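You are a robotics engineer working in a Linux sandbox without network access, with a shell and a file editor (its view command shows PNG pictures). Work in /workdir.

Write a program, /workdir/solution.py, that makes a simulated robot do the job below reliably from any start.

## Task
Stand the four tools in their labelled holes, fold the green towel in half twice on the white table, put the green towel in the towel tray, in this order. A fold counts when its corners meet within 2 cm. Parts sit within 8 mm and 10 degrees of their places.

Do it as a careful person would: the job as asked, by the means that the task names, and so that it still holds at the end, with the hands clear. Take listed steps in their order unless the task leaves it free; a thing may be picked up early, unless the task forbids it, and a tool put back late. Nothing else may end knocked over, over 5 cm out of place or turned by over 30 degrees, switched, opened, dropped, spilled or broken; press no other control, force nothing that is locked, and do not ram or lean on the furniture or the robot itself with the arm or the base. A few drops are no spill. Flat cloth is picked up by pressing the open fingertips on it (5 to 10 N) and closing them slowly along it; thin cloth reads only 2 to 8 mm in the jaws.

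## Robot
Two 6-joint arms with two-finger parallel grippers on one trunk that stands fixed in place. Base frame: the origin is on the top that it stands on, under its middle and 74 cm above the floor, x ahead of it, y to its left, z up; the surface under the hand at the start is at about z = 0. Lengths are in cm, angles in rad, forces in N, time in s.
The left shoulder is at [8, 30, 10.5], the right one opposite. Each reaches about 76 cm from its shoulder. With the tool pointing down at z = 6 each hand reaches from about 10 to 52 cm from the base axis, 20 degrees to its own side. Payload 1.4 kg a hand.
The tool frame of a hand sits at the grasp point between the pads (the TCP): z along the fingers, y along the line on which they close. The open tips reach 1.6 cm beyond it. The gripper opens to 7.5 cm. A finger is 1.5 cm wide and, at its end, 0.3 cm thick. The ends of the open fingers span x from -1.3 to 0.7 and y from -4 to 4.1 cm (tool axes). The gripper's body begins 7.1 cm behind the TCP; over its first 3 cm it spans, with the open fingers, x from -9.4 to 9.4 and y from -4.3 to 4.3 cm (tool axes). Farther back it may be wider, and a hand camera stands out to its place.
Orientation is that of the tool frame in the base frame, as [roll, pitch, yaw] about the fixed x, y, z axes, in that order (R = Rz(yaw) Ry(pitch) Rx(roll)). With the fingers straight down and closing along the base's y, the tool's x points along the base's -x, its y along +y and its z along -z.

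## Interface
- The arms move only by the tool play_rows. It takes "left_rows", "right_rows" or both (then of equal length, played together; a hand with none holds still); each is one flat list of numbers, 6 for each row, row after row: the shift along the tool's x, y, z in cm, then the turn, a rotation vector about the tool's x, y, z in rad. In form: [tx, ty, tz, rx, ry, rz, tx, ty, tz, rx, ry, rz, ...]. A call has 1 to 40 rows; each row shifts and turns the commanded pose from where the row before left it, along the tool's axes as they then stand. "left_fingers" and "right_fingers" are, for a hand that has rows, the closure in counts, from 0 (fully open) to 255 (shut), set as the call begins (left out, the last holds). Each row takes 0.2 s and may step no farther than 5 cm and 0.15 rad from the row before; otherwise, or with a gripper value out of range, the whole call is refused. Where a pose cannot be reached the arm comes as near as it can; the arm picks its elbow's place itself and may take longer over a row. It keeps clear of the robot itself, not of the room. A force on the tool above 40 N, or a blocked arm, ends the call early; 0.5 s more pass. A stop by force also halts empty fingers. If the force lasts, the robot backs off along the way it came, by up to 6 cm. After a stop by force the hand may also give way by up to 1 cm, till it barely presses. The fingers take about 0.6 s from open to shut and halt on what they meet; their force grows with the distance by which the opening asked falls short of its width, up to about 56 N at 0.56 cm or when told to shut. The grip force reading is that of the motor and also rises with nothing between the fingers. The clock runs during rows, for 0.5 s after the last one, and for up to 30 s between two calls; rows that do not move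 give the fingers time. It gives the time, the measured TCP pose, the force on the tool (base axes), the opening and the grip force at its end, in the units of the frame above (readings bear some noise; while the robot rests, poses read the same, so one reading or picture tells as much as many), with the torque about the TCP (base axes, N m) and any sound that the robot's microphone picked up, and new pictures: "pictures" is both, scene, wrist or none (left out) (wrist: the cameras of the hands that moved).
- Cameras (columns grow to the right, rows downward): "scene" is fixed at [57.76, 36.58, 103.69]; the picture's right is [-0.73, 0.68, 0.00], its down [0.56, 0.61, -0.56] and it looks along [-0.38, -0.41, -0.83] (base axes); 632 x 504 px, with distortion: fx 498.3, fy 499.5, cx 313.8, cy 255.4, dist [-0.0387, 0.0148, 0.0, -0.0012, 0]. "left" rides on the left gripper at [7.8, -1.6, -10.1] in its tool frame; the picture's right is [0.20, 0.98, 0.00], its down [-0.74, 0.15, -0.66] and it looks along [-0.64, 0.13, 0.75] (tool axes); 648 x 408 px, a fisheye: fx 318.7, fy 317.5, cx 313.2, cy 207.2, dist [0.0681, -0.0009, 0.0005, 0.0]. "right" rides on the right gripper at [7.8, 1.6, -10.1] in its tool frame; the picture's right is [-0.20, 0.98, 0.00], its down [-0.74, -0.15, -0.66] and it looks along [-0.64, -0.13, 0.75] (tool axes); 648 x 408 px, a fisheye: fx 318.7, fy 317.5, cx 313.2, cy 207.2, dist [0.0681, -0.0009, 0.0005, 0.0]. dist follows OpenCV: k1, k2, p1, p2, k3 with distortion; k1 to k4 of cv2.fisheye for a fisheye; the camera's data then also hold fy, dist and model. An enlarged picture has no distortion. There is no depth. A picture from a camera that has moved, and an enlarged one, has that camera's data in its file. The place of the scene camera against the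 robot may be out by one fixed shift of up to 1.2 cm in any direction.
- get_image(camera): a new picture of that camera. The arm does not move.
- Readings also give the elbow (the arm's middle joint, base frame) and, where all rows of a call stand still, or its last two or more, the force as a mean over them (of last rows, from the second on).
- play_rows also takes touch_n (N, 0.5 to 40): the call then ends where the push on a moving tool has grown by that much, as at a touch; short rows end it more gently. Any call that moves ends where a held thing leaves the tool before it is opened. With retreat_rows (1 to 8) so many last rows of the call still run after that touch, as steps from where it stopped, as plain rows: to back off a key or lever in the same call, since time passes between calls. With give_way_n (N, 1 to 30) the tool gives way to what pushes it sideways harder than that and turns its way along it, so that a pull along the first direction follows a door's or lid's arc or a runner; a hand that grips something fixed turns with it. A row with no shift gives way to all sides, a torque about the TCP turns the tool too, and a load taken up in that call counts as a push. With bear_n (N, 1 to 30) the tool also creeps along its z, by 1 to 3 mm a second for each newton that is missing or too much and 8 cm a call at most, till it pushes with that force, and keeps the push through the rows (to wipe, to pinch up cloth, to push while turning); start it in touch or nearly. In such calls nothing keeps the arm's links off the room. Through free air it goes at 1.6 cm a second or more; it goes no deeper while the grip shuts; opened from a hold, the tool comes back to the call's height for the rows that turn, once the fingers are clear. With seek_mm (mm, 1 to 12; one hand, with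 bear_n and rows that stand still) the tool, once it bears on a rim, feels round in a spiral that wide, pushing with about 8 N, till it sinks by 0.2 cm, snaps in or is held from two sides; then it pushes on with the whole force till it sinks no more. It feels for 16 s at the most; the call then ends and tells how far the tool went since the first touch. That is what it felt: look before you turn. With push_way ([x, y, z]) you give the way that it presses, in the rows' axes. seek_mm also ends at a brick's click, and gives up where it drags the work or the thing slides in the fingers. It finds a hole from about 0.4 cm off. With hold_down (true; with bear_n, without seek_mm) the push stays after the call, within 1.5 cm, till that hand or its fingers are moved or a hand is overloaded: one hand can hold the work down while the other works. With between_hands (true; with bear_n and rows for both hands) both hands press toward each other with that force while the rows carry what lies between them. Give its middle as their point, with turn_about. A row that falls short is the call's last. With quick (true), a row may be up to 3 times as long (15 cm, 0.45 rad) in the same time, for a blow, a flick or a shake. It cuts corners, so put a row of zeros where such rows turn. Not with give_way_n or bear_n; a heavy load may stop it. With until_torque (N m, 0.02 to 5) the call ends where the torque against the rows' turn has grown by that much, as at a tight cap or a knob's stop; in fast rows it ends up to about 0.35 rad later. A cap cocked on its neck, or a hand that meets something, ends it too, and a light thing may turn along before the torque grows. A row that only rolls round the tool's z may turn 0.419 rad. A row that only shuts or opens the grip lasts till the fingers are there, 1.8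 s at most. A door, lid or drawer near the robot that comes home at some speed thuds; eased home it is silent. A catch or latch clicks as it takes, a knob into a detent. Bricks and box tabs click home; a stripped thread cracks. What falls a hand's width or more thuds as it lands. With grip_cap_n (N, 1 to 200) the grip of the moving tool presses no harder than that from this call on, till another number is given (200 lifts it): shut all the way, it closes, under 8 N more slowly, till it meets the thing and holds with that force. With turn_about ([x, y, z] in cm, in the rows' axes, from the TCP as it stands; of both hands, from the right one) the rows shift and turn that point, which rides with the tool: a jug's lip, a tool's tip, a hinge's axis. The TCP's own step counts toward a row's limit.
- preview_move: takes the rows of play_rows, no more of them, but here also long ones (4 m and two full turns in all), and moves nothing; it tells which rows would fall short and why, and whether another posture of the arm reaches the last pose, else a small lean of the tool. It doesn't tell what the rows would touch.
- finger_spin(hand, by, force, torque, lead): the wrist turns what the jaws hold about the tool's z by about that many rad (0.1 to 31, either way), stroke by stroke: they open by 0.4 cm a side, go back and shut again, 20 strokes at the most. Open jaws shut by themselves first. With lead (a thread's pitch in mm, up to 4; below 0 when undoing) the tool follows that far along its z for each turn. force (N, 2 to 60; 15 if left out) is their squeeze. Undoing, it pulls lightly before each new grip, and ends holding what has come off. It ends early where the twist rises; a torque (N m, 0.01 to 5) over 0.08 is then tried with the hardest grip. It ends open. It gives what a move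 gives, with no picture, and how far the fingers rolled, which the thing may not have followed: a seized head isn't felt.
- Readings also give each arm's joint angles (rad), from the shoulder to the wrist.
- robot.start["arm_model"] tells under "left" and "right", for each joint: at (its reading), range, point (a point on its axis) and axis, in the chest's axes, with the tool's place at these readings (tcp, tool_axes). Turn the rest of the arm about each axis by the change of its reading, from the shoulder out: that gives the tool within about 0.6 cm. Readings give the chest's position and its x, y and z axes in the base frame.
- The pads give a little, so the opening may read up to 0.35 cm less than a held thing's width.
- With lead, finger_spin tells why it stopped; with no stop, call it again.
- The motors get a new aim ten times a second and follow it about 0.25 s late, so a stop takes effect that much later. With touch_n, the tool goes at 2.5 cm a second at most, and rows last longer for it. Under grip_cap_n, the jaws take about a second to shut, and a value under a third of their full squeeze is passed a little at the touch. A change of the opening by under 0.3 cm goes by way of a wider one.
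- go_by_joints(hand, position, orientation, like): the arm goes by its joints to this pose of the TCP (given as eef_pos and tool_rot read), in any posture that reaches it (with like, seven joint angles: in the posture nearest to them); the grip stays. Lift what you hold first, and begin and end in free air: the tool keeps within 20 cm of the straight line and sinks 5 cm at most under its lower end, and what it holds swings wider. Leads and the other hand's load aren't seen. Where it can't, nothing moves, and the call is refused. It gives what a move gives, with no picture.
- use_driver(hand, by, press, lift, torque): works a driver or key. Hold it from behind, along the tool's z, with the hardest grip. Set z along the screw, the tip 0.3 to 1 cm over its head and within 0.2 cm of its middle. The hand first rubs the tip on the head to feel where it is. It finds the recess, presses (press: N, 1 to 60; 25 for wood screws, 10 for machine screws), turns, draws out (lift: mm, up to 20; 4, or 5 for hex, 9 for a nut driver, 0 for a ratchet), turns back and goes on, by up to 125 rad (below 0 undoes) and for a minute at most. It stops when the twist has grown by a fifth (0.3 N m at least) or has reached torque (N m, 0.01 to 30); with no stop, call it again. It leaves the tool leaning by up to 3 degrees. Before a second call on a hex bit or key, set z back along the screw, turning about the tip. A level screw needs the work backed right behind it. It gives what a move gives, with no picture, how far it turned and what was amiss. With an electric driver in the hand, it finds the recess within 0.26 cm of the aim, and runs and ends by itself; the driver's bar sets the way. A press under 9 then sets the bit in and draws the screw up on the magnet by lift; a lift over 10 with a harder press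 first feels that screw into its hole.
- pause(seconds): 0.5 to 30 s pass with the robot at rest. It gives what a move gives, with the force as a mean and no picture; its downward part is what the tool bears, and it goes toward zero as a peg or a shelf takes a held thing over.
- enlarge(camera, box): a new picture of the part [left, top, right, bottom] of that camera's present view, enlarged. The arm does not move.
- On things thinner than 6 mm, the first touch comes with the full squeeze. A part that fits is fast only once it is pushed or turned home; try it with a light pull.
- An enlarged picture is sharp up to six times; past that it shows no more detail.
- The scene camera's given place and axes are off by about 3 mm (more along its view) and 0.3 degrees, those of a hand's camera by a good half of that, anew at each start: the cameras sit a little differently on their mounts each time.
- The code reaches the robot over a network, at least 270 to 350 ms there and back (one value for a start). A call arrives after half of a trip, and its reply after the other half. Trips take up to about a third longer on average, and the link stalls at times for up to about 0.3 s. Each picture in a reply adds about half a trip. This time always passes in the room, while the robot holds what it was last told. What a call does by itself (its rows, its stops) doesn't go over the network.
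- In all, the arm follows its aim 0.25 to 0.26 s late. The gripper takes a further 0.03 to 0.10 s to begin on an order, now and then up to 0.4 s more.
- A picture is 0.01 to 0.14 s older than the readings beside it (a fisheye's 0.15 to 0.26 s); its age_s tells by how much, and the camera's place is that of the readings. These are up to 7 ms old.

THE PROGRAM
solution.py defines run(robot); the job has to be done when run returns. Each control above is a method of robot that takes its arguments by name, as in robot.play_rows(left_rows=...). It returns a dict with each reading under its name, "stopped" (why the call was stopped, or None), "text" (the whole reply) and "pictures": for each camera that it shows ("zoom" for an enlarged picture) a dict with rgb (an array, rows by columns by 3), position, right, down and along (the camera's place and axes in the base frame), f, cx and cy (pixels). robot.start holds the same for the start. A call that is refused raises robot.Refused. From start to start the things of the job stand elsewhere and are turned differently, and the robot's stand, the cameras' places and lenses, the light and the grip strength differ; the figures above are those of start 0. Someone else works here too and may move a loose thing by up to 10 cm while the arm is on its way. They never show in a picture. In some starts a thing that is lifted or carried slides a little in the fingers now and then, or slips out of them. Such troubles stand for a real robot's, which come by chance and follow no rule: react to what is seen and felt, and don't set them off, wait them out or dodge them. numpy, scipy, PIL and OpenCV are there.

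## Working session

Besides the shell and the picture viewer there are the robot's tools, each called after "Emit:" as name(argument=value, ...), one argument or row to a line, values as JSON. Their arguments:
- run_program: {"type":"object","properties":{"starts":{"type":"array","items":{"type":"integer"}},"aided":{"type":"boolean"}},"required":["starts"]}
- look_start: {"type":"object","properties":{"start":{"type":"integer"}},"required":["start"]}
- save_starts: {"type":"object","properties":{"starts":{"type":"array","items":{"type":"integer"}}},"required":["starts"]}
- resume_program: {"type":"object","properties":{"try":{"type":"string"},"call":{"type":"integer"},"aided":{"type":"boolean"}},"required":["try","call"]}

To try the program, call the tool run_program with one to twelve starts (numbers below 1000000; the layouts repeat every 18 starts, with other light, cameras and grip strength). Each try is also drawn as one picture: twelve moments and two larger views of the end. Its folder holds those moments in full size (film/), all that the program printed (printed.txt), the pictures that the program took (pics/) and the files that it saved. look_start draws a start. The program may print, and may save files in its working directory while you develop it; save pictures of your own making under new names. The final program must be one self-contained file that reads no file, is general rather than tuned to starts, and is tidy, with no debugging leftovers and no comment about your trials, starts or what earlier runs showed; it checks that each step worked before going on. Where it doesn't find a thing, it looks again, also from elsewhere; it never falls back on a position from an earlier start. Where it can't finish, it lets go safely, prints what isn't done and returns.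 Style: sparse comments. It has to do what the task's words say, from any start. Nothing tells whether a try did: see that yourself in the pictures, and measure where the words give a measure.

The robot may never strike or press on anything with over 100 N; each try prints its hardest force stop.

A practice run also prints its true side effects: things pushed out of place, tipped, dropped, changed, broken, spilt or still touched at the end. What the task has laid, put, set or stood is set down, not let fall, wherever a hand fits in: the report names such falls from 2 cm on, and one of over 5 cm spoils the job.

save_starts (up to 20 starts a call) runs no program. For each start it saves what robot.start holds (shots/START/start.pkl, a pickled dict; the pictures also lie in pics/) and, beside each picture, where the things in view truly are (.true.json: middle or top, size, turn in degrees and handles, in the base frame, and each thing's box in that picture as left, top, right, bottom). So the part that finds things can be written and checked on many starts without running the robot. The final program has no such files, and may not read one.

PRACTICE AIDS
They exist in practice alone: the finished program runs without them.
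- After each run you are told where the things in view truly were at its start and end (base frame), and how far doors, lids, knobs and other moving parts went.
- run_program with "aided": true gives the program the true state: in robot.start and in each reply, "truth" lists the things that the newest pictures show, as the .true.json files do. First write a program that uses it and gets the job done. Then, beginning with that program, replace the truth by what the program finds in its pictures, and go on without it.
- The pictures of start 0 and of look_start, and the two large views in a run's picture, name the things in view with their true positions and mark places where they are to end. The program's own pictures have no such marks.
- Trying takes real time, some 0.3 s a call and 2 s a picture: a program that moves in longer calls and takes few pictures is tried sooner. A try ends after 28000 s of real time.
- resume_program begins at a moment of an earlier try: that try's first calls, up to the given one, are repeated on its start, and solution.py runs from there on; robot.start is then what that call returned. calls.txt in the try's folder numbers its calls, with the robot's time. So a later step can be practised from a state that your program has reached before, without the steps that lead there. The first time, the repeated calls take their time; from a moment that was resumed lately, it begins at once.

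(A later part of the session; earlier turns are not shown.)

View /workdir/v/m.png

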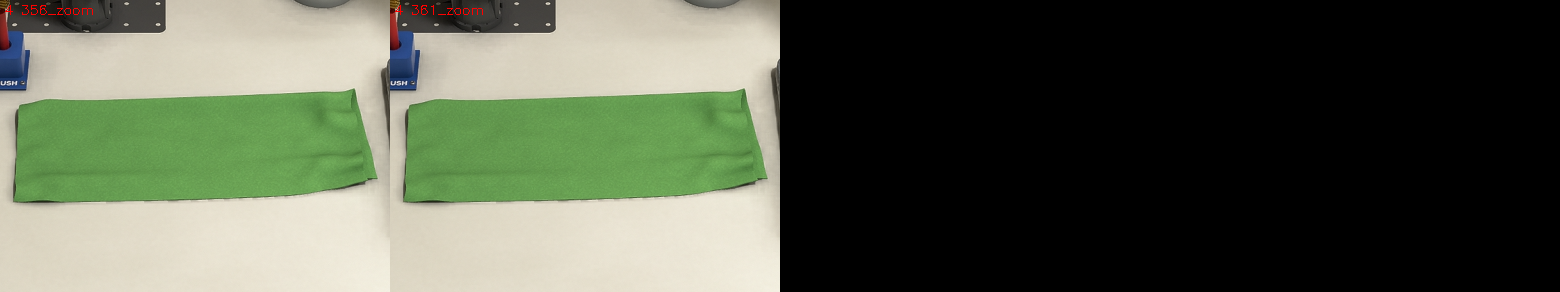

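```bash
cd /workdir; ls; wc -l src/*.py
```

```text
build.py
dev
m.py
mont.py
pics
runs
shots
solution.py
src
start0
v
   54 src/00_head.py
   92 src/10_camera.py
   64 src/12_colour.py
  104 src/20_arm.py
   84 src/22_fit.py
  118 src/24_room.py
  146 src/30_rig.py
  146 src/40_things.py
  375 src/50_tools.py
   31 src/55_tray.py
  120 src/60_cloth.py
  177 src/70_hands.py
  215 src/80_towel.py
 1726 total
```

```bash
cd /workdir; cat src/00_head.py src/10_camera.py src/12_colour.py src/20_arm.py
```

```text
from contextlib import suppress
from itertools import combinations, product, takewhile

import numpy as np
import cv2
from scipy import ndimage
from scipy.optimize import least_squares
from scipy.spatial.distance import cdist
from scipy.spatial.transform import Rotation

UP = np.array([0.0, 0.0, 1.0])


class Failed(Exception):
    pass


def vec(*values):
    return np.array(values, float)


def norm(v):
    return float(np.linalg.norm(v))


def unit(v):
    v = np.asarray(v, float)
    return v / np.maximum(np.linalg.norm(v, axis=-1, keepdims=True), 1e-9)


def at(xy, z):
    return vec(xy[0], xy[1], z)


def heading(angle):
    return vec(np.cos(angle), np.sin(angle), 0)


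def bearing(v):
    return float(np.arctan2(v[1], v[0]))


def wrap(angle, period=2 * np.pi):
    return (angle + period / 2) % period - period / 2


def turn(rotvec):
    return cv2.Rodrigues(np.asarray(rotvec, float))[0]


def rotvec(matrix):
    return Rotation.from_matrix(matrix).as_rotvec()


class View:
    """A picture together with the camera that took it."""

    def __init__(self, picture):
        self.rgb = picture["rgb"]
        self.pos = np.array(picture["position"], float)
        axes = np.column_stack([picture[k] for k in ("right", "down", "along")])
        self.rot = turn(rotvec(axes))
        self.focal = vec(picture["f"], picture.get("fy", picture["f"]))
        self.centre = vec(picture["cx"], picture["cy"])
        self.dist = np.array(picture.get("dist", np.zeros(5)), float)
        self.fisheye = picture.get("model") == "fisheye"
        self.size = vec(self.rgb.shape[1], self.rgb.shape[0])
        self.hsv = None
        self.blind = np.zeros(self.rgb.shape[:2], bool)

    def bend(self, xy):
        r2 = (xy ** 2).sum(-1, keepdims=True)
        k1, k2, p1, p2, k3 = self.dist
        x, y = xy[..., :1], xy[..., 1:]
        skew = np.concatenate([2 * p1 * x * y + p2 * (r2 + 2 * x * x), p1 * (r2 + 2 * y * y) + 2 * p2 * x * y], -1)
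        return xy * (1 + r2 * (k1 + r2 * (k2 + r2 * k3))) + skew

    def fisheye_gain(self, angle):
        return 1 + sum(k * angle ** (2 * i + 2) for i, k in enumerate(self.dist))

    def project(self, points):
        c = (np.asarray(points, float) - self.pos) @ self.rot
        if self.fisheye:
            r = np.maximum(np.linalg.norm(c[..., :2], axis=-1, keepdims=True), 1e-9)
            angle = np.arctan2(r, c[..., 2:])
            xy = c[..., :2] / r * angle * self.fisheye_gain(angle)
        else:
            xy = self.bend(c[..., :2] / np.maximum(c[..., 2:], 1e-3))
        return xy * self.focal + self.centre

    def rays(self, pixels):
        seen = (np.asarray(pixels, float) - self.centre) / self.focal
        if self.fisheye:
            angle = r = np.maximum(np.linalg.norm(seen, axis=-1, keepdims=True), 1e-9)
            for _ in range(8):
                angle = r / self.fisheye_gain(angle)
            c = np.concatenate([seen / r * np.sin(angle), np.cos(angle)], -1)
        else:
            xy = seen
            for _ in range(6):
                xy = xy + seen - self.bend(xy)
            c = unit(np.concatenate([xy, np.ones_like(xy[..., :1])], -1))
        return c @ self.rot.T

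    def on_level(self, pixels, z=0.0):
        d = self.rays(pixels)
        return self.pos + d * (z - self.pos[2]) / np.minimum(d[..., 2:], -1e-3)

    def scale(self, point):
        """Pixels per cm at the point."""
        return self.focal[0] / norm(point - self.pos)

    def shows(self, pixels, margin=0):
        return np.all((pixels >= margin) & (pixels <= self.size - 1 - margin), -1)

    def covered_by(self, points):
        mask = np.zeros(self.rgb.shape[:2], np.uint8)
        hull = cv2.convexHull(np.round(np.clip(self.project(points), -5000, 5000)).astype(np.int32))
        return cv2.fillConvexPoly(mask, hull, 1) > 0


class Map:
    """A level grid over the table; rows run along x, columns along y."""

    def __init__(self, low, high, cell):
        self.low, self.cell = np.asarray(low, float)[:2], cell
        axes = [np.arange(self.low[i], high[i], cell) for i in (0, 1)]
        self.xy = np.stack(np.meshgrid(*axes, indexing="ij"), -1)

    def points(self, z=0.0):
        return np.c_[self.xy.reshape(-1, 2), np.full(self.xy[..., 0].size, z)]

    def cells(self, xy):
        return (np.asarray(xy, float)[..., :2] - self.low) / self.cell

    def picture(self, view, z=0.0, image=None):
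        return sample(view.rgb if image is None else image, view.project(self.points(z)).reshape(self.xy.shape))


def sample(image, pixels):
    pixels = np.asarray(pixels, np.float32)
    if pixels.ndim == 2:
        return sample(image, pixels[None])[0]
    return cv2.remap(image, pixels, None, cv2.INTER_LINEAR)


# Hue from, hue to (degrees) and least saturation.
COLOURS = {"red": (-14, 11, 0.5), "orange": (13, 31, 0.5), "green": (78, 138, 0.28), "teal": (158, 198, 0.4),
           "blue": (205, 250, 0.16), "purple": (256, 300, 0.25)}


def balanced(rgb):
    """The picture without its colour cast, judged by its bright, pale pixels."""
    pixels = rgb[::4, ::4].reshape(-1, 3).astype(np.float32)
    top, low = pixels.max(1), pixels.min(1)
    pale = pixels[(top < 250) & (top > 70) & (low > 0.68 * top) & (pixels[:, 2] < 1.12 * pixels[:, 1])]
    white = np.median(pale[pale.sum(1) >= np.median(pale.sum(1))], 0) if len(pale) > 200 else np.ones(3)
    return (rgb * (white.mean() / white / 255)).astype(np.float32)


def hsv_of(view):
    if view.hsv is None:
        view.hsv = cv2.split(cv2.cvtColor(cv2.GaussianBlur(balanced(view.rgb), (0, 0), 0.6), cv2.COLOR_RGB2HSV))
    return view.hsv


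def colour_mask(view, colour, strictness=1.0):
    hue, saturation, value = hsv_of(view)
    low, high, least = COLOURS[colour]
    slack = 20 * (1 - strictness)
    mask = (hue - low + slack) % 360 < high - low + 2 * slack
    return opened(mask & (saturation > least * strictness) & (saturation * value > 0.045 * strictness), 1)


def disc(radius):
    return cv2.getStructuringElement(cv2.MORPH_ELLIPSE, (2 * int(radius) + 1,) * 2)


def grown(mask, radius):
    return cv2.dilate(mask.astype(np.uint8), disc(radius)) > 0


def shrunk(mask, radius):
    return cv2.erode(mask.astype(np.uint8), disc(radius)) > 0


def opened(mask, radius):
    return grown(shrunk(mask, radius), radius)


def closed(mask, radius):
    return shrunk(grown(mask, radius), radius)


def blobs(mask, least=1):
    """The mask's connected parts, largest first."""
    _, labels, stats, _ = cv2.connectedComponentsWithStats(mask.astype(np.uint8))
    areas = stats[1:, cv2.CC_STAT_AREA]
    return [labels == i + 1 for i in np.argsort(-areas)[:30] if areas[i] >= least]


def outline(mask):
    contours, _ = cv2.findContours(mask.astype(np.uint8), cv2.RETR_EXTERNAL, cv2.CHAIN_APPROX_NONE)
    return np.vstack(contours)[:, 0].astype(float)


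def pixels_of(mask):
    return np.argwhere(mask)[:, ::-1].astype(float)


class Pose:
    def __init__(self, pos, rot):
        self.pos, self.rot = np.array(pos, float), np.array(rot, float)

    def moved(self, shift):
        return Pose(self.pos + shift, self.rot)

    def raised(self, height):
        return self.moved(UP * height)

    def turned(self, rotation, about):
        return Pose(about + rotation @ (self.pos - about), rotation @ self.rot)

    def to_world(self, points):
        return np.asarray(points, float) @ self.rot.T + self.pos

    def to_local(self, points):
        return (np.asarray(points, float) - self.pos) @ self.rot

    def toward(self, other, part):
        swing = turn(part * rotvec(self.rot.T @ other.rot))
        return Pose(self.pos + part * (other.pos - self.pos), self.rot @ swing)

    def angle_to(self, other):
        return float(np.arccos(np.clip((np.sum(self.rot * other.rot) - 1) / 2, -1, 1)))


def pointing(yaw, tilt=0.0):
    """Fingers down and tipped forward by tilt, the hand camera looking along yaw."""
    return turn(UP * yaw) @ turn([0, -tilt, 0]) @ np.diag([-1.0, 1.0, -1.0])


class Kinematics:
    """Joints: base yaw, shoulder, elbow and wrist pitch, wrist yaw, roll."""

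    UPPER_ARM, FOREARM, FOREARM_BEND, WRIST = 26.4, np.hypot(24.5, 6.0), np.arctan2(6.0, 24.5), 7.4
    SHOULDER, STRAIGHTEST_ELBOW, STIFFNESS = vec(2.0, 10.5), -0.8, 8000.0
    WRIST_TO_TCP = vec(4.4, 0.0, 16.63)
    LEVEL_TOOL = np.array([[0.0, 0, 1], [0, 1, 0], [-1, 0, 0]])
    USED = [0, 1, 3, 4, 5, 6]
    ZERO = vec(0, 0, np.pi / 2, 0, np.pi / 2, 0)

    def __init__(self, model):
        self.base = at(model["point"][0], 0.0)
        side = np.sign(model["axis"][0][2])
        self.sign = vec(side, 1, 1, 1, side, side)
        self.low, self.high = np.sort([self.from_reading(end) for end in np.transpose(model["range"])], 0)
        self.low[2] = max(self.low[2], self.STRAIGHTEST_ELBOW)

    def from_reading(self, angles):
        return (np.asarray(angles, float)[self.USED] - self.ZERO) * self.sign

    def chain(self, q):
        """Shoulder, elbow, wrist pitch joint and wrist centre."""
        slopes = [np.pi / 2 - q[1], self.FOREARM_BEND - q[1] - q[2], -q[1] - q[2] - q[3]]
        links = vec(self.UPPER_ARM, self.FOREARM, self.WRIST)[:, None] * np.c_[np.cos(slopes), np.sin(slopes)]
        plane = np.cumsum(np.vstack([self.SHOULDER, links]), 0)
        return self.base + plane[:, :1] * heading(q[0]) + plane[:, 1:] * UP

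    def forward(self, q):
        rot = turn(UP * q[0]) @ turn([0, sum(q[1:4]), 0]) @ turn(-UP * q[4]) @ turn([q[5], 0, 0]) @ self.LEVEL_TOOL
        return Pose(self.chain(q)[-1] + rot @ self.WRIST_TO_TCP, rot)

    def inverse(self, pose):
        wrist = pose.pos - pose.rot @ self.WRIST_TO_TCP - self.base
        yaw = bearing(wrist)
        m = turn(-UP * yaw) @ pose.rot @ self.LEVEL_TOOL.T
        pitch = np.arctan2(-m[2, 0], m[0, 0])
        reach = vec(norm(wrist[:2]), wrist[2]) - self.SHOULDER - self.WRIST * vec(np.cos(pitch), -np.sin(pitch))
        a, b, c = self.UPPER_ARM, self.FOREARM, norm(reach)
        if not 3 < c < a + b:
            return None
        shoulder = np.pi / 2 - bearing(reach) - np.arccos((a * a + c * c - b * b) / (2 * a * c))
        elbow = np.pi / 2 + self.FOREARM_BEND - np.arccos((a * a + b * b - c * c) / (2 * a * b))
        return vec(yaw, shoulder, elbow, pitch - shoulder - elbow, -np.arcsin(np.clip(m[1, 0], -1, 1)),
                   np.arctan2(-m[1, 2], m[1, 1]))

    def margin(self, pose):
        """Radians left to the nearest joint limit; below zero the pose is out of reach."""
        q = self.inverse(pose)
        return -1.0 if q is None else float(min((q - self.low).min(), (self.high - q).min()))

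    def eased(self, pose, spare=0.05, pivot=(0, 0, 0), level=(0, 0, 0)):
        """The pose, tipped outward just enough to be within reach and little along the direction to be kept level."""
        outward = heading(bearing(pose.to_world(-self.WRIST_TO_TCP) - self.base))
        axis = unit(np.cross(outward - 0.6 * (outward @ level) * np.asarray(level), UP))
        for angle in np.arange(0, 1.9, 0.035):
            tipped = pose.turned(turn(axis * angle), pose.to_world(pivot))
            if self.margin(tipped) >= spare:
                return tipped
        return None

    def braced(self, pose, force):
        """What to command so that the soft shoulder and elbow hold the pose while it presses down with this force."""
        q = self.inverse(pose)
        levers = (pose.pos - self.chain(q)[:2]) @ heading(q[0])
        return self.forward(q + np.r_[0, force * levers / self.STIFFNESS, 0, 0, 0])

    def sweep(self, start, goal):
        """Poses along the straight way of the joints, both ends included."""
        count = int(max(norm(goal.pos - start.pos) / 2.0, start.angle_to(goal) / 0.1)) + 2
        return [self.forward(q) for q in np.linspace(self.inverse(start), self.inverse(goal), count)]
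```

```bash
cd /workdir; cat src/22_fit.py src/24_room.py src/30_rig.py
```

```text
def lathe(*rings):
    """Points of a round, convex solid from (height, radius) pairs."""
    angles = np.linspace(0, 2 * np.pi, 20, endpoint=False)
    return np.array([[r * np.cos(a), r * np.sin(a), z] for z, r in rings for a in angles])


def box_corners(centre, half):
    return np.asarray(centre) + np.array([[x, y, z] for x in (-1, 1) for y in (-1, 1) for z in (-1, 1)]) * half


def beyond_hull(corners, points):
    """Signed distance of 2-D points from the convex hull of corners, negative inside."""
    hull = corners[cv2.convexHull(corners.astype(np.float32), returnPoints=False)[:, 0]]
    edges = unit(np.roll(hull, -1, 0) - hull)
    normals = np.c_[edges[:, 1], -edges[:, 0]]
    return (points @ normals.T - (hull * normals).sum(1)).max(-1)


class Silhouette:
    """Compares convex solids, each coloured (1) or not (0), with a colour mask."""

    def __init__(self, view, solids, mask, hidden):
        self.view, self.solids, self.mask, self.hidden = view, solids, mask, hidden

    def drawn(self, pose, pixels, blur):
        shade = np.zeros(len(pixels))
        eye = pose.to_local(self.view.pos)
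        for points, coloured in sorted(self.solids, key=lambda solid: -norm(solid[0].mean(0) - eye)):
            cover = 0.5 - 0.5 * np.tanh(0.85 * beyond_hull(self.view.project(pose.to_world(points)), pixels) / blur)
            shade += cover * (coloured - shade)
        return shade

    def surroundings(self, pose, margin):
        corners = self.view.project(pose.to_world(np.vstack([points for points, _ in self.solids])))
        low, high = np.clip([corners.min(0) - margin, corners.max(0) + margin], 0, self.view.size - 1)
        return low + np.random.default_rng(0).random((9000, 2)) * (high - low)

    def errors_near(self, pose, blur):
        pixels = self.surroundings(pose, 3 * blur + 3)
        known = sample(cv2.GaussianBlur((~self.hidden).astype(np.float32), (0, 0), blur), pixels)
        seen = sample(cv2.GaussianBlur((self.mask & ~self.hidden).astype(np.float32), (0, 0), blur), pixels)
        seen, drawn = seen / np.maximum(known, 0.1), self.drawn(pose, pixels, blur)
        telling = np.flatnonzero((known > 0.8) & (abs(seen + drawn - 1) < 0.94))[:900]
        weight = 30 / np.sqrt(len(telling) + 50)
        return lambda p: weight * (self.drawn(p, pixels[telling], blur) - seen[telling])

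    def agreement(self, pose):
        """Overlap of model and mask, and the share of the model that is in sight."""
        pixels = self.surroundings(pose, 3)
        column, row = np.round(pixels).astype(int).T
        drawn, seen, known = self.drawn(pose, pixels, 1.0) > 0.5, self.mask[row, column], ~self.hidden[row, column]
        both = (drawn & seen & known).sum()
        return both / (((drawn | seen) & known).sum() + 1), both / (drawn.sum() + 1)


class Landmarks:
    """Points of a model with the pixels at which they are seen."""

    def __init__(self, view, points, pixels):
        self.errors = lambda pose: 6 * (view.project(pose.to_world(points)) - pixels).ravel()

    def errors_near(self, pose, blur):
        return self.errors


def fit_pose(cues, guess, spread, blurs=(6, 3, 1.5), start=None):
    """The pose that suits the cues; spread is the guess's doubt along and about x, y, z (0 is fixed)."""
    spread = np.asarray(spread, float)
    free = spread > 0

    def pose_of(x):
        change = np.zeros(6)
        change[free] = x * spread[free]
        return Pose(guess.pos + change[:3], turn(change[3:]) @ guess.rot)

    start = start or guess
    x = np.r_[start.pos - guess.pos, rotvec(start.rot @ guess.rot.T)][free] / spread[free]
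    for blur in blurs:
        terms = [cue.errors_near(pose_of(x), blur) for cue in cues]
        x = x + least_squares(lambda d: np.concatenate([x + d] + [term(pose_of(x + d)) for term in terms]),
                              np.zeros_like(x), max_nfev=12, xtol=1e-3, ftol=1e-3).x
    return pose_of(x)


FULL_OPENING = 7.5
TABLE_LOW, TABLE_HIGH = vec(-19, -63.5), vec(50, 35.5)
# Finger plate outline in the tool frame: x, z and thickness.
FINGER = np.array([[0.6, 1.6, 0.3], [-0.9, 1.6, 0.3], [-2.4, 0, 0.6], [-4.2, -2, 1.2], [-6.6, -4, 1.9],
                   [-9.5, -5.3, 2.4], [-9.5, -6.8, 2.4], [0.7, -6.8, 2.4], [0.7, -5.3, 2.4], [0.6, -0.5, 0.7]])
PALM = box_corners([-4.4, 0, -7.3], [5.1, 4.3, 1.1])


def finger_points(opening, side, plate=FINGER):
    x, z, thickness = plate.T
    return np.vstack([np.c_[x, side * (opening / 2 + outer * thickness), z] for outer in (0, 1)])


def hand_balls(arm, opening):
    """Centres and radii of balls that outline the hand, in the tool frame."""
    rim = np.vstack([np.linspace(a, b, 4)[1:] for a, b in zip(FINGER, np.roll(FINGER, 1, 0))])
    plate = np.vstack([rim, [[-1, -1, 0.9], [-1.5, -3, 1.6], [-3.5, -3.5, 1.8], [-2, -5, 2.3], [-5, -5, 2.3]]])
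    palm = np.array([[x, y, -7.3] for x in np.linspace(-8.4, -0.4, 5) for y in np.linspace(-3.2, 3.2, 4)])
    camera = vec(8.6, 1.7 * arm.sign[0], -10.7)
    parts = [(finger_points(opening, 1, plate), 0), (finger_points(opening, -1, plate), 0), (palm, 1.1),
             (np.linspace([-4.4, 0, -10], [-4.4, 0, -17], 3), 3.5), (np.linspace([-1, 0, -11.8], camera, 6), 0.6),
             (camera[None], 1.9)]
    return np.vstack([p for p, _ in parts]), np.concatenate([np.full(len(p), r) for p, r in parts])


def link_balls(arm, joints):
    shoulder, elbow, pitch, wrist = arm.chain(joints)
    motor = wrist + 5.8 * turn(UP * joints[0]) @ turn([0, sum(joints[1:4]), 0]) @ UP
    centres = np.vstack([np.linspace(shoulder, elbow, 6), np.linspace(elbow, pitch, 6)[1:], wrist, motor])
    return centres, vec(4.5, 4, 4, 4, 4, 5.5, 5.5, 5, 4, 4, 4.3, 3.8, 4.5)


def all_balls(arm, pose):
    hand, links = hand_balls(arm, arm.opening), link_balls(arm, arm.inverse(pose))
    return np.vstack([pose.to_world(hand[0]), links[0]]), np.r_[hand[1], links[1]]


def from_segment(points, a, b):
    along = np.clip((points - a) @ (b - a) / max((b - a) @ (b - a), 1e-9), 0, 1)
    return np.linalg.norm(points - a - along[..., None] * (b - a), axis=-1)


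def rod(a, b, radius):
    return lambda points: from_segment(points, np.asarray(a, float), np.asarray(b, float)) - radius


def block(pose, corners):
    middle, half = corners.mean(0), np.ptp(corners, axis=0) / 2

    def distance(points):
        out = abs(pose.to_local(points) - middle) - half
        return np.linalg.norm(np.maximum(out, 0), axis=-1) + np.minimum(out.max(-1), 0)
    return distance


def walls(points):
    return (points[..., :2] - TABLE_LOW).min(-1) + 0.5


def on_table(points, margin=0.0):
    return np.all((points[..., :2] > TABLE_LOW + margin) & (points[..., :2] < TABLE_HIGH - margin), -1)


class Space:
    """The room that an arm, with what it holds, has among the obstacles."""

    def __init__(self, arm, obstacles=(), opening=FULL_OPENING, load=None):
        self.arm = arm
        self.obstacles = [walls, rod([0, 0, 0], [0, 0, 90], 3.0), rod([0, 0, 0], [0, 0, 5], 5.0), *obstacles]
        self.centres, self.radii = hand_balls(arm, opening)
        self.bulky = self.centres[:, 2] < -3
        if load is not None:
            self.centres, self.radii = np.vstack([self.centres, load[0]]), np.r_[self.radii, load[1]]
            self.bulky = np.r_[self.bulky, np.zeros(len(load[1]), bool)]

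    def room(self, pose):
        arm = self.arm
        if arm.margin(pose) < 0:
            return -9.0
        hand, joints = pose.to_world(self.centres), arm.inverse(pose)
        links, radii = link_balls(arm, joints)
        points = np.vstack([hand, links])
        outside = np.min([obstacle(points) for obstacle in self.obstacles], 0) - np.r_[self.radii, radii]
        own = np.minimum(rod(arm.base, arm.base + 10 * UP, 5.0)(hand), rod(*arm.chain(joints)[:2], 5.3)(hand))
        return float(min(outside.min(), 2 * (own - self.radii).min(), (hand[:, 2] - self.radii)[self.bulky].min()))

    def route(self, goal, wanted=2.0):
        """Up, across by the joints and down again, no higher or wider than needed."""
        arm, best = self.arm, (-9.0, None)
        start = arm.forward(np.clip(arm.joints, arm.low + 0.002, arm.high - 0.002))
        ends = [(end, max(self.room(end), 0.3)) for end in (start, goal)]

        def spare(pose):
            needs = [room + 0.15 * norm((pose.pos - end.pos)[:2]) for end, room in ends]
            return self.room(pose) - min(wanted, *needs)

        def column(end):
            poses = [end] + [arm.eased(end.raised(height)) for height in range(3, 22, 3)]
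            return list(takewhile(lambda pose: pose is end or pose is not None and spare(pose) > -0.3, poses))

        rise, fall = column(start), column(goal)
        for up, down, out in sorted(product(range(len(rise)), range(len(fall)), (0, 2, 4, -2)), key=norm):
            middle = (arm.inverse(rise[up]) + arm.inverse(fall[down])) / 2
            via = arm.forward(middle + 0.1 * out * vec(0, 1, -1, 0, 0, 0))
            if spare(via) < best[0]:
                continue
            across = arm.sweep(rise[up], via)[1:] + arm.sweep(via, fall[down])[1:-1]
            least = min(map(spare, across))
            if least > best[0] + 0.1:
                best = least, rise[1:up + 1] + across + fall[down::-1]
            if least > -0.1:
                break
        note("route", up, down, out, best[0]) if best[0] < -0.1 else 0
        if best[1] is None or min(map(self.room, best[1][1:-1]), default=1) < min(0.1, self.room(start)):
            raise Failed(f"no clear way for the {arm.name} hand")
        return best[1]


class Arm(Kinematics):
    def __init__(self, name, start):
        super().__init__(start["arm_model"][name])
        self.name = name
        self.read(start)

    def read(self, reply):
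        if self.name + "_eef_pos" not in reply:
            return
        rot = Rotation.from_euler("xyz", reply[self.name + "_tool_rot"]).as_matrix()
        self.pose = Pose(reply[self.name + "_eef_pos"], rot)
        self.joints = self.from_reading(reply[self.name + "_joint angles"])
        self.force = np.array(reply.get(self.name + "_mean force", reply[self.name + "_ft_force"]), float)
        self.torque = np.array(reply[self.name + "_torque"], float)
        self.opening = reply[self.name + "_gripper_width"]


class Rig:
    """The robot, with moves given as poses in the base frame."""

    def __init__(self, robot):
        self.robot = robot
        self.left, self.right = Arm("left", robot.start), Arm("right", robot.start)
        self.arms = (self.left, self.right)
        self.scene = View(robot.start["pictures"]["scene"])

    def call(self, control, **arguments):
        reply = getattr(self.robot, control)(**arguments)
        for arm in self.arms:
            arm.read(reply)
        return reply

    def move(self, paths, step=3.0, swing=0.13, jaws=None, rest=0, **options):
        """Plays one list of poses for each moving arm, at most step cm and swing rad a row."""
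        poses = {arm: [arm.pose] for arm in paths}
        for goals in zip(*paths.values()):
            legs = [(poses[arm], poses[arm][-1], goal) for arm, goal in zip(paths, goals)]
            count = int(max(max(norm(b.pos - a.pos) / step, a.angle_to(b) / swing) for _, a, b in legs)) + 1
            for track, a, b in legs:
                track.extend(a.toward(b, (i + 1) / count) for i in range(count))
        rows = {arm: [[*a.to_local(b.pos), *rotvec(a.rot.T @ b.rot)] for a, b in zip(track, track[1:])]
                + [[0.0] * 6] * rest for arm, track in poses.items()}
        for first in range(0, len(next(iter(rows.values()))), 40):
            for arm in paths:
                options[arm.name + "_rows"] = np.round(rows[arm][first:first + 40], 5).ravel().tolist()
                if jaws is not None:
                    opening = jaws[arm] if isinstance(jaws, dict) else jaws
                    options[arm.name + "_fingers"] = int(round(255 * (1 - opening / FULL_OPENING)))
            reply = self.call("play_rows", **options)
            if reply["stopped"]:
                break
        return reply

    def go(self, arm, *poses, **options):
        return self.move({arm: poses}, **options)

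    def settle(self, goals, within=0.08):
        """Takes up the lag of the soft joints."""
        for _ in range(3):
            if max(norm(arm.pose.pos - goal.pos) for arm, goal in goals.items()) > within:
                self.move({arm: [goal] for arm, goal in goals.items()})

    def travel(self, space, goal, **options):
        for _ in range(2):
            reply = self.go(space.arm, *space.route(goal), **options)
            if reply["stopped"]:
                raise Failed(reply["stopped"].split(";")[0])
            if norm(space.arm.pose.pos - goal.pos) < 1.5:
                return
        raise Failed(f"the {space.arm.name} hand did not arrive")

    def hides(self, arm, pose, points):
        """The share of the points that the arm would hide from the scene camera."""
        centres, radii = all_balls(arm, pose)
        return np.mean([(from_segment(centres, point, self.scene.pos) - radii).min() < 1.5 for point in points])

    def stand_aside(self, arm, points, obstacles=()):
        """Folds the arm up over its base if that shows the scene camera more of the points."""
        space = Space(arm, obstacles, arm.opening)
        folded = [Pose(arm.base + 15 * heading(yaw) + 18 * UP, pointing(yaw, 0.33)) for yaw in np.linspace(-2, 2, 21)]
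        poses = [arm.pose] + [pose for pose in folded if space.room(pose) > 2]
        goal = min(poses, key=lambda pose: self.hides(arm, pose, points) + 0.0003 * norm(pose.pos - arm.pose.pos))
        if goal is not arm.pose:
            self.travel(space, goal, step=4.0)

    def hand_view(self, arm):
        view = View(self.call("get_image", camera=arm.name)["pictures"][arm.name])
        view.blind = grown(hand_outline(view, arm), 5)
        return view

    def scene_view(self):
        return self.from_scene(self.call("get_image", camera="scene")["pictures"]["scene"])

    def zoom(self, points):
        """An enlarged scene picture that holds these points."""
        pixels = np.clip(self.scene.project(points), 0, self.scene.size - 1)
        box = [*np.floor(pixels.min(0)), *np.ceil(pixels.max(0))]
        return self.from_scene(self.call("enlarge", camera="scene", box=[int(v) for v in box])["pictures"]["zoom"])

    def from_scene(self, picture):
        view = View(picture)
        view.pos, view.rot = self.scene.pos, self.scene.rot
        hidden = np.zeros(view.blind.shape, np.uint8)
        for arm in self.arms:
            hidden |= grown(hand_outline(view, arm), view.scale(arm.pose.pos))
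            for centre, radius in zip(*all_balls(arm, arm.pose)):
                pixel = np.clip(view.project(centre), -9000, 9000).astype(int)
                cv2.circle(hidden, pixel.tolist(), int((radius + 1) * view.scale(centre)), 1, -1)
        view.blind = hidden > 0
        return view

    def calibrate_scene(self):
        """Corrects the scene camera's place by the arms' drilled base plates."""
        view = self.scene_view()
        sightings = [(arm.base, plate_pixel(view, arm.base)) for arm in self.arms]
        pos, rot = view.pos, view.rot

        def errors(x):
            view.pos, view.rot = pos + 0.7 * x[:3], turn(0.004 * x[3:]) @ rot
            return np.concatenate([x] + [(view.project(base) - seen) / 0.4 for base, seen in sightings
                                         if seen is not None])
        errors(least_squares(errors, np.zeros(6)).x)
        note("scene shift", view.pos - pos, [s is not None for _, s in sightings])
        self.scene = view


def hand_outline(view, arm):
    parts = [finger_points(arm.opening, 1), finger_points(arm.opening, -1), PALM]
    return np.any([view.covered_by(arm.pose.to_world(part)) for part in parts], 0)


def plate_pixel(view, base):
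    def band(image):
        image = image.astype(np.float32)
        return cv2.GaussianBlur(image, (0, 0), 1.5) - cv2.GaussianBlur(image, (0, 0), 4)

    area, slack = Map(base - [8, 14.5, 0], base + [8, 14.5, 0], 0.1), 30
    x, y = np.moveaxis(abs(area.xy - base[:2]), -1, 0)
    light = (x > 3.5) | (y > 10) | (np.hypot(x - 2, abs(y - 7) - 2) < 0.3)
    pattern = (band(light) * (y > 4.3))[slack:-slack, slack:-slack]
    inside = shrunk(area.picture(view, image=np.ones(view.rgb.shape[:2], np.uint8)), 8)
    seen = np.clip(band(np.log(area.picture(view).mean(2) + 10)), -0.2, 0.2) * inside
    _, score, _, (column, row) = cv2.minMaxLoc(cv2.matchTemplate(seen, pattern, cv2.TM_CCORR) / (pattern ** 2).sum())
    return view.project(base + vec(row - slack, column - slack, 0) * area.cell) if score > 0.15 else None
```

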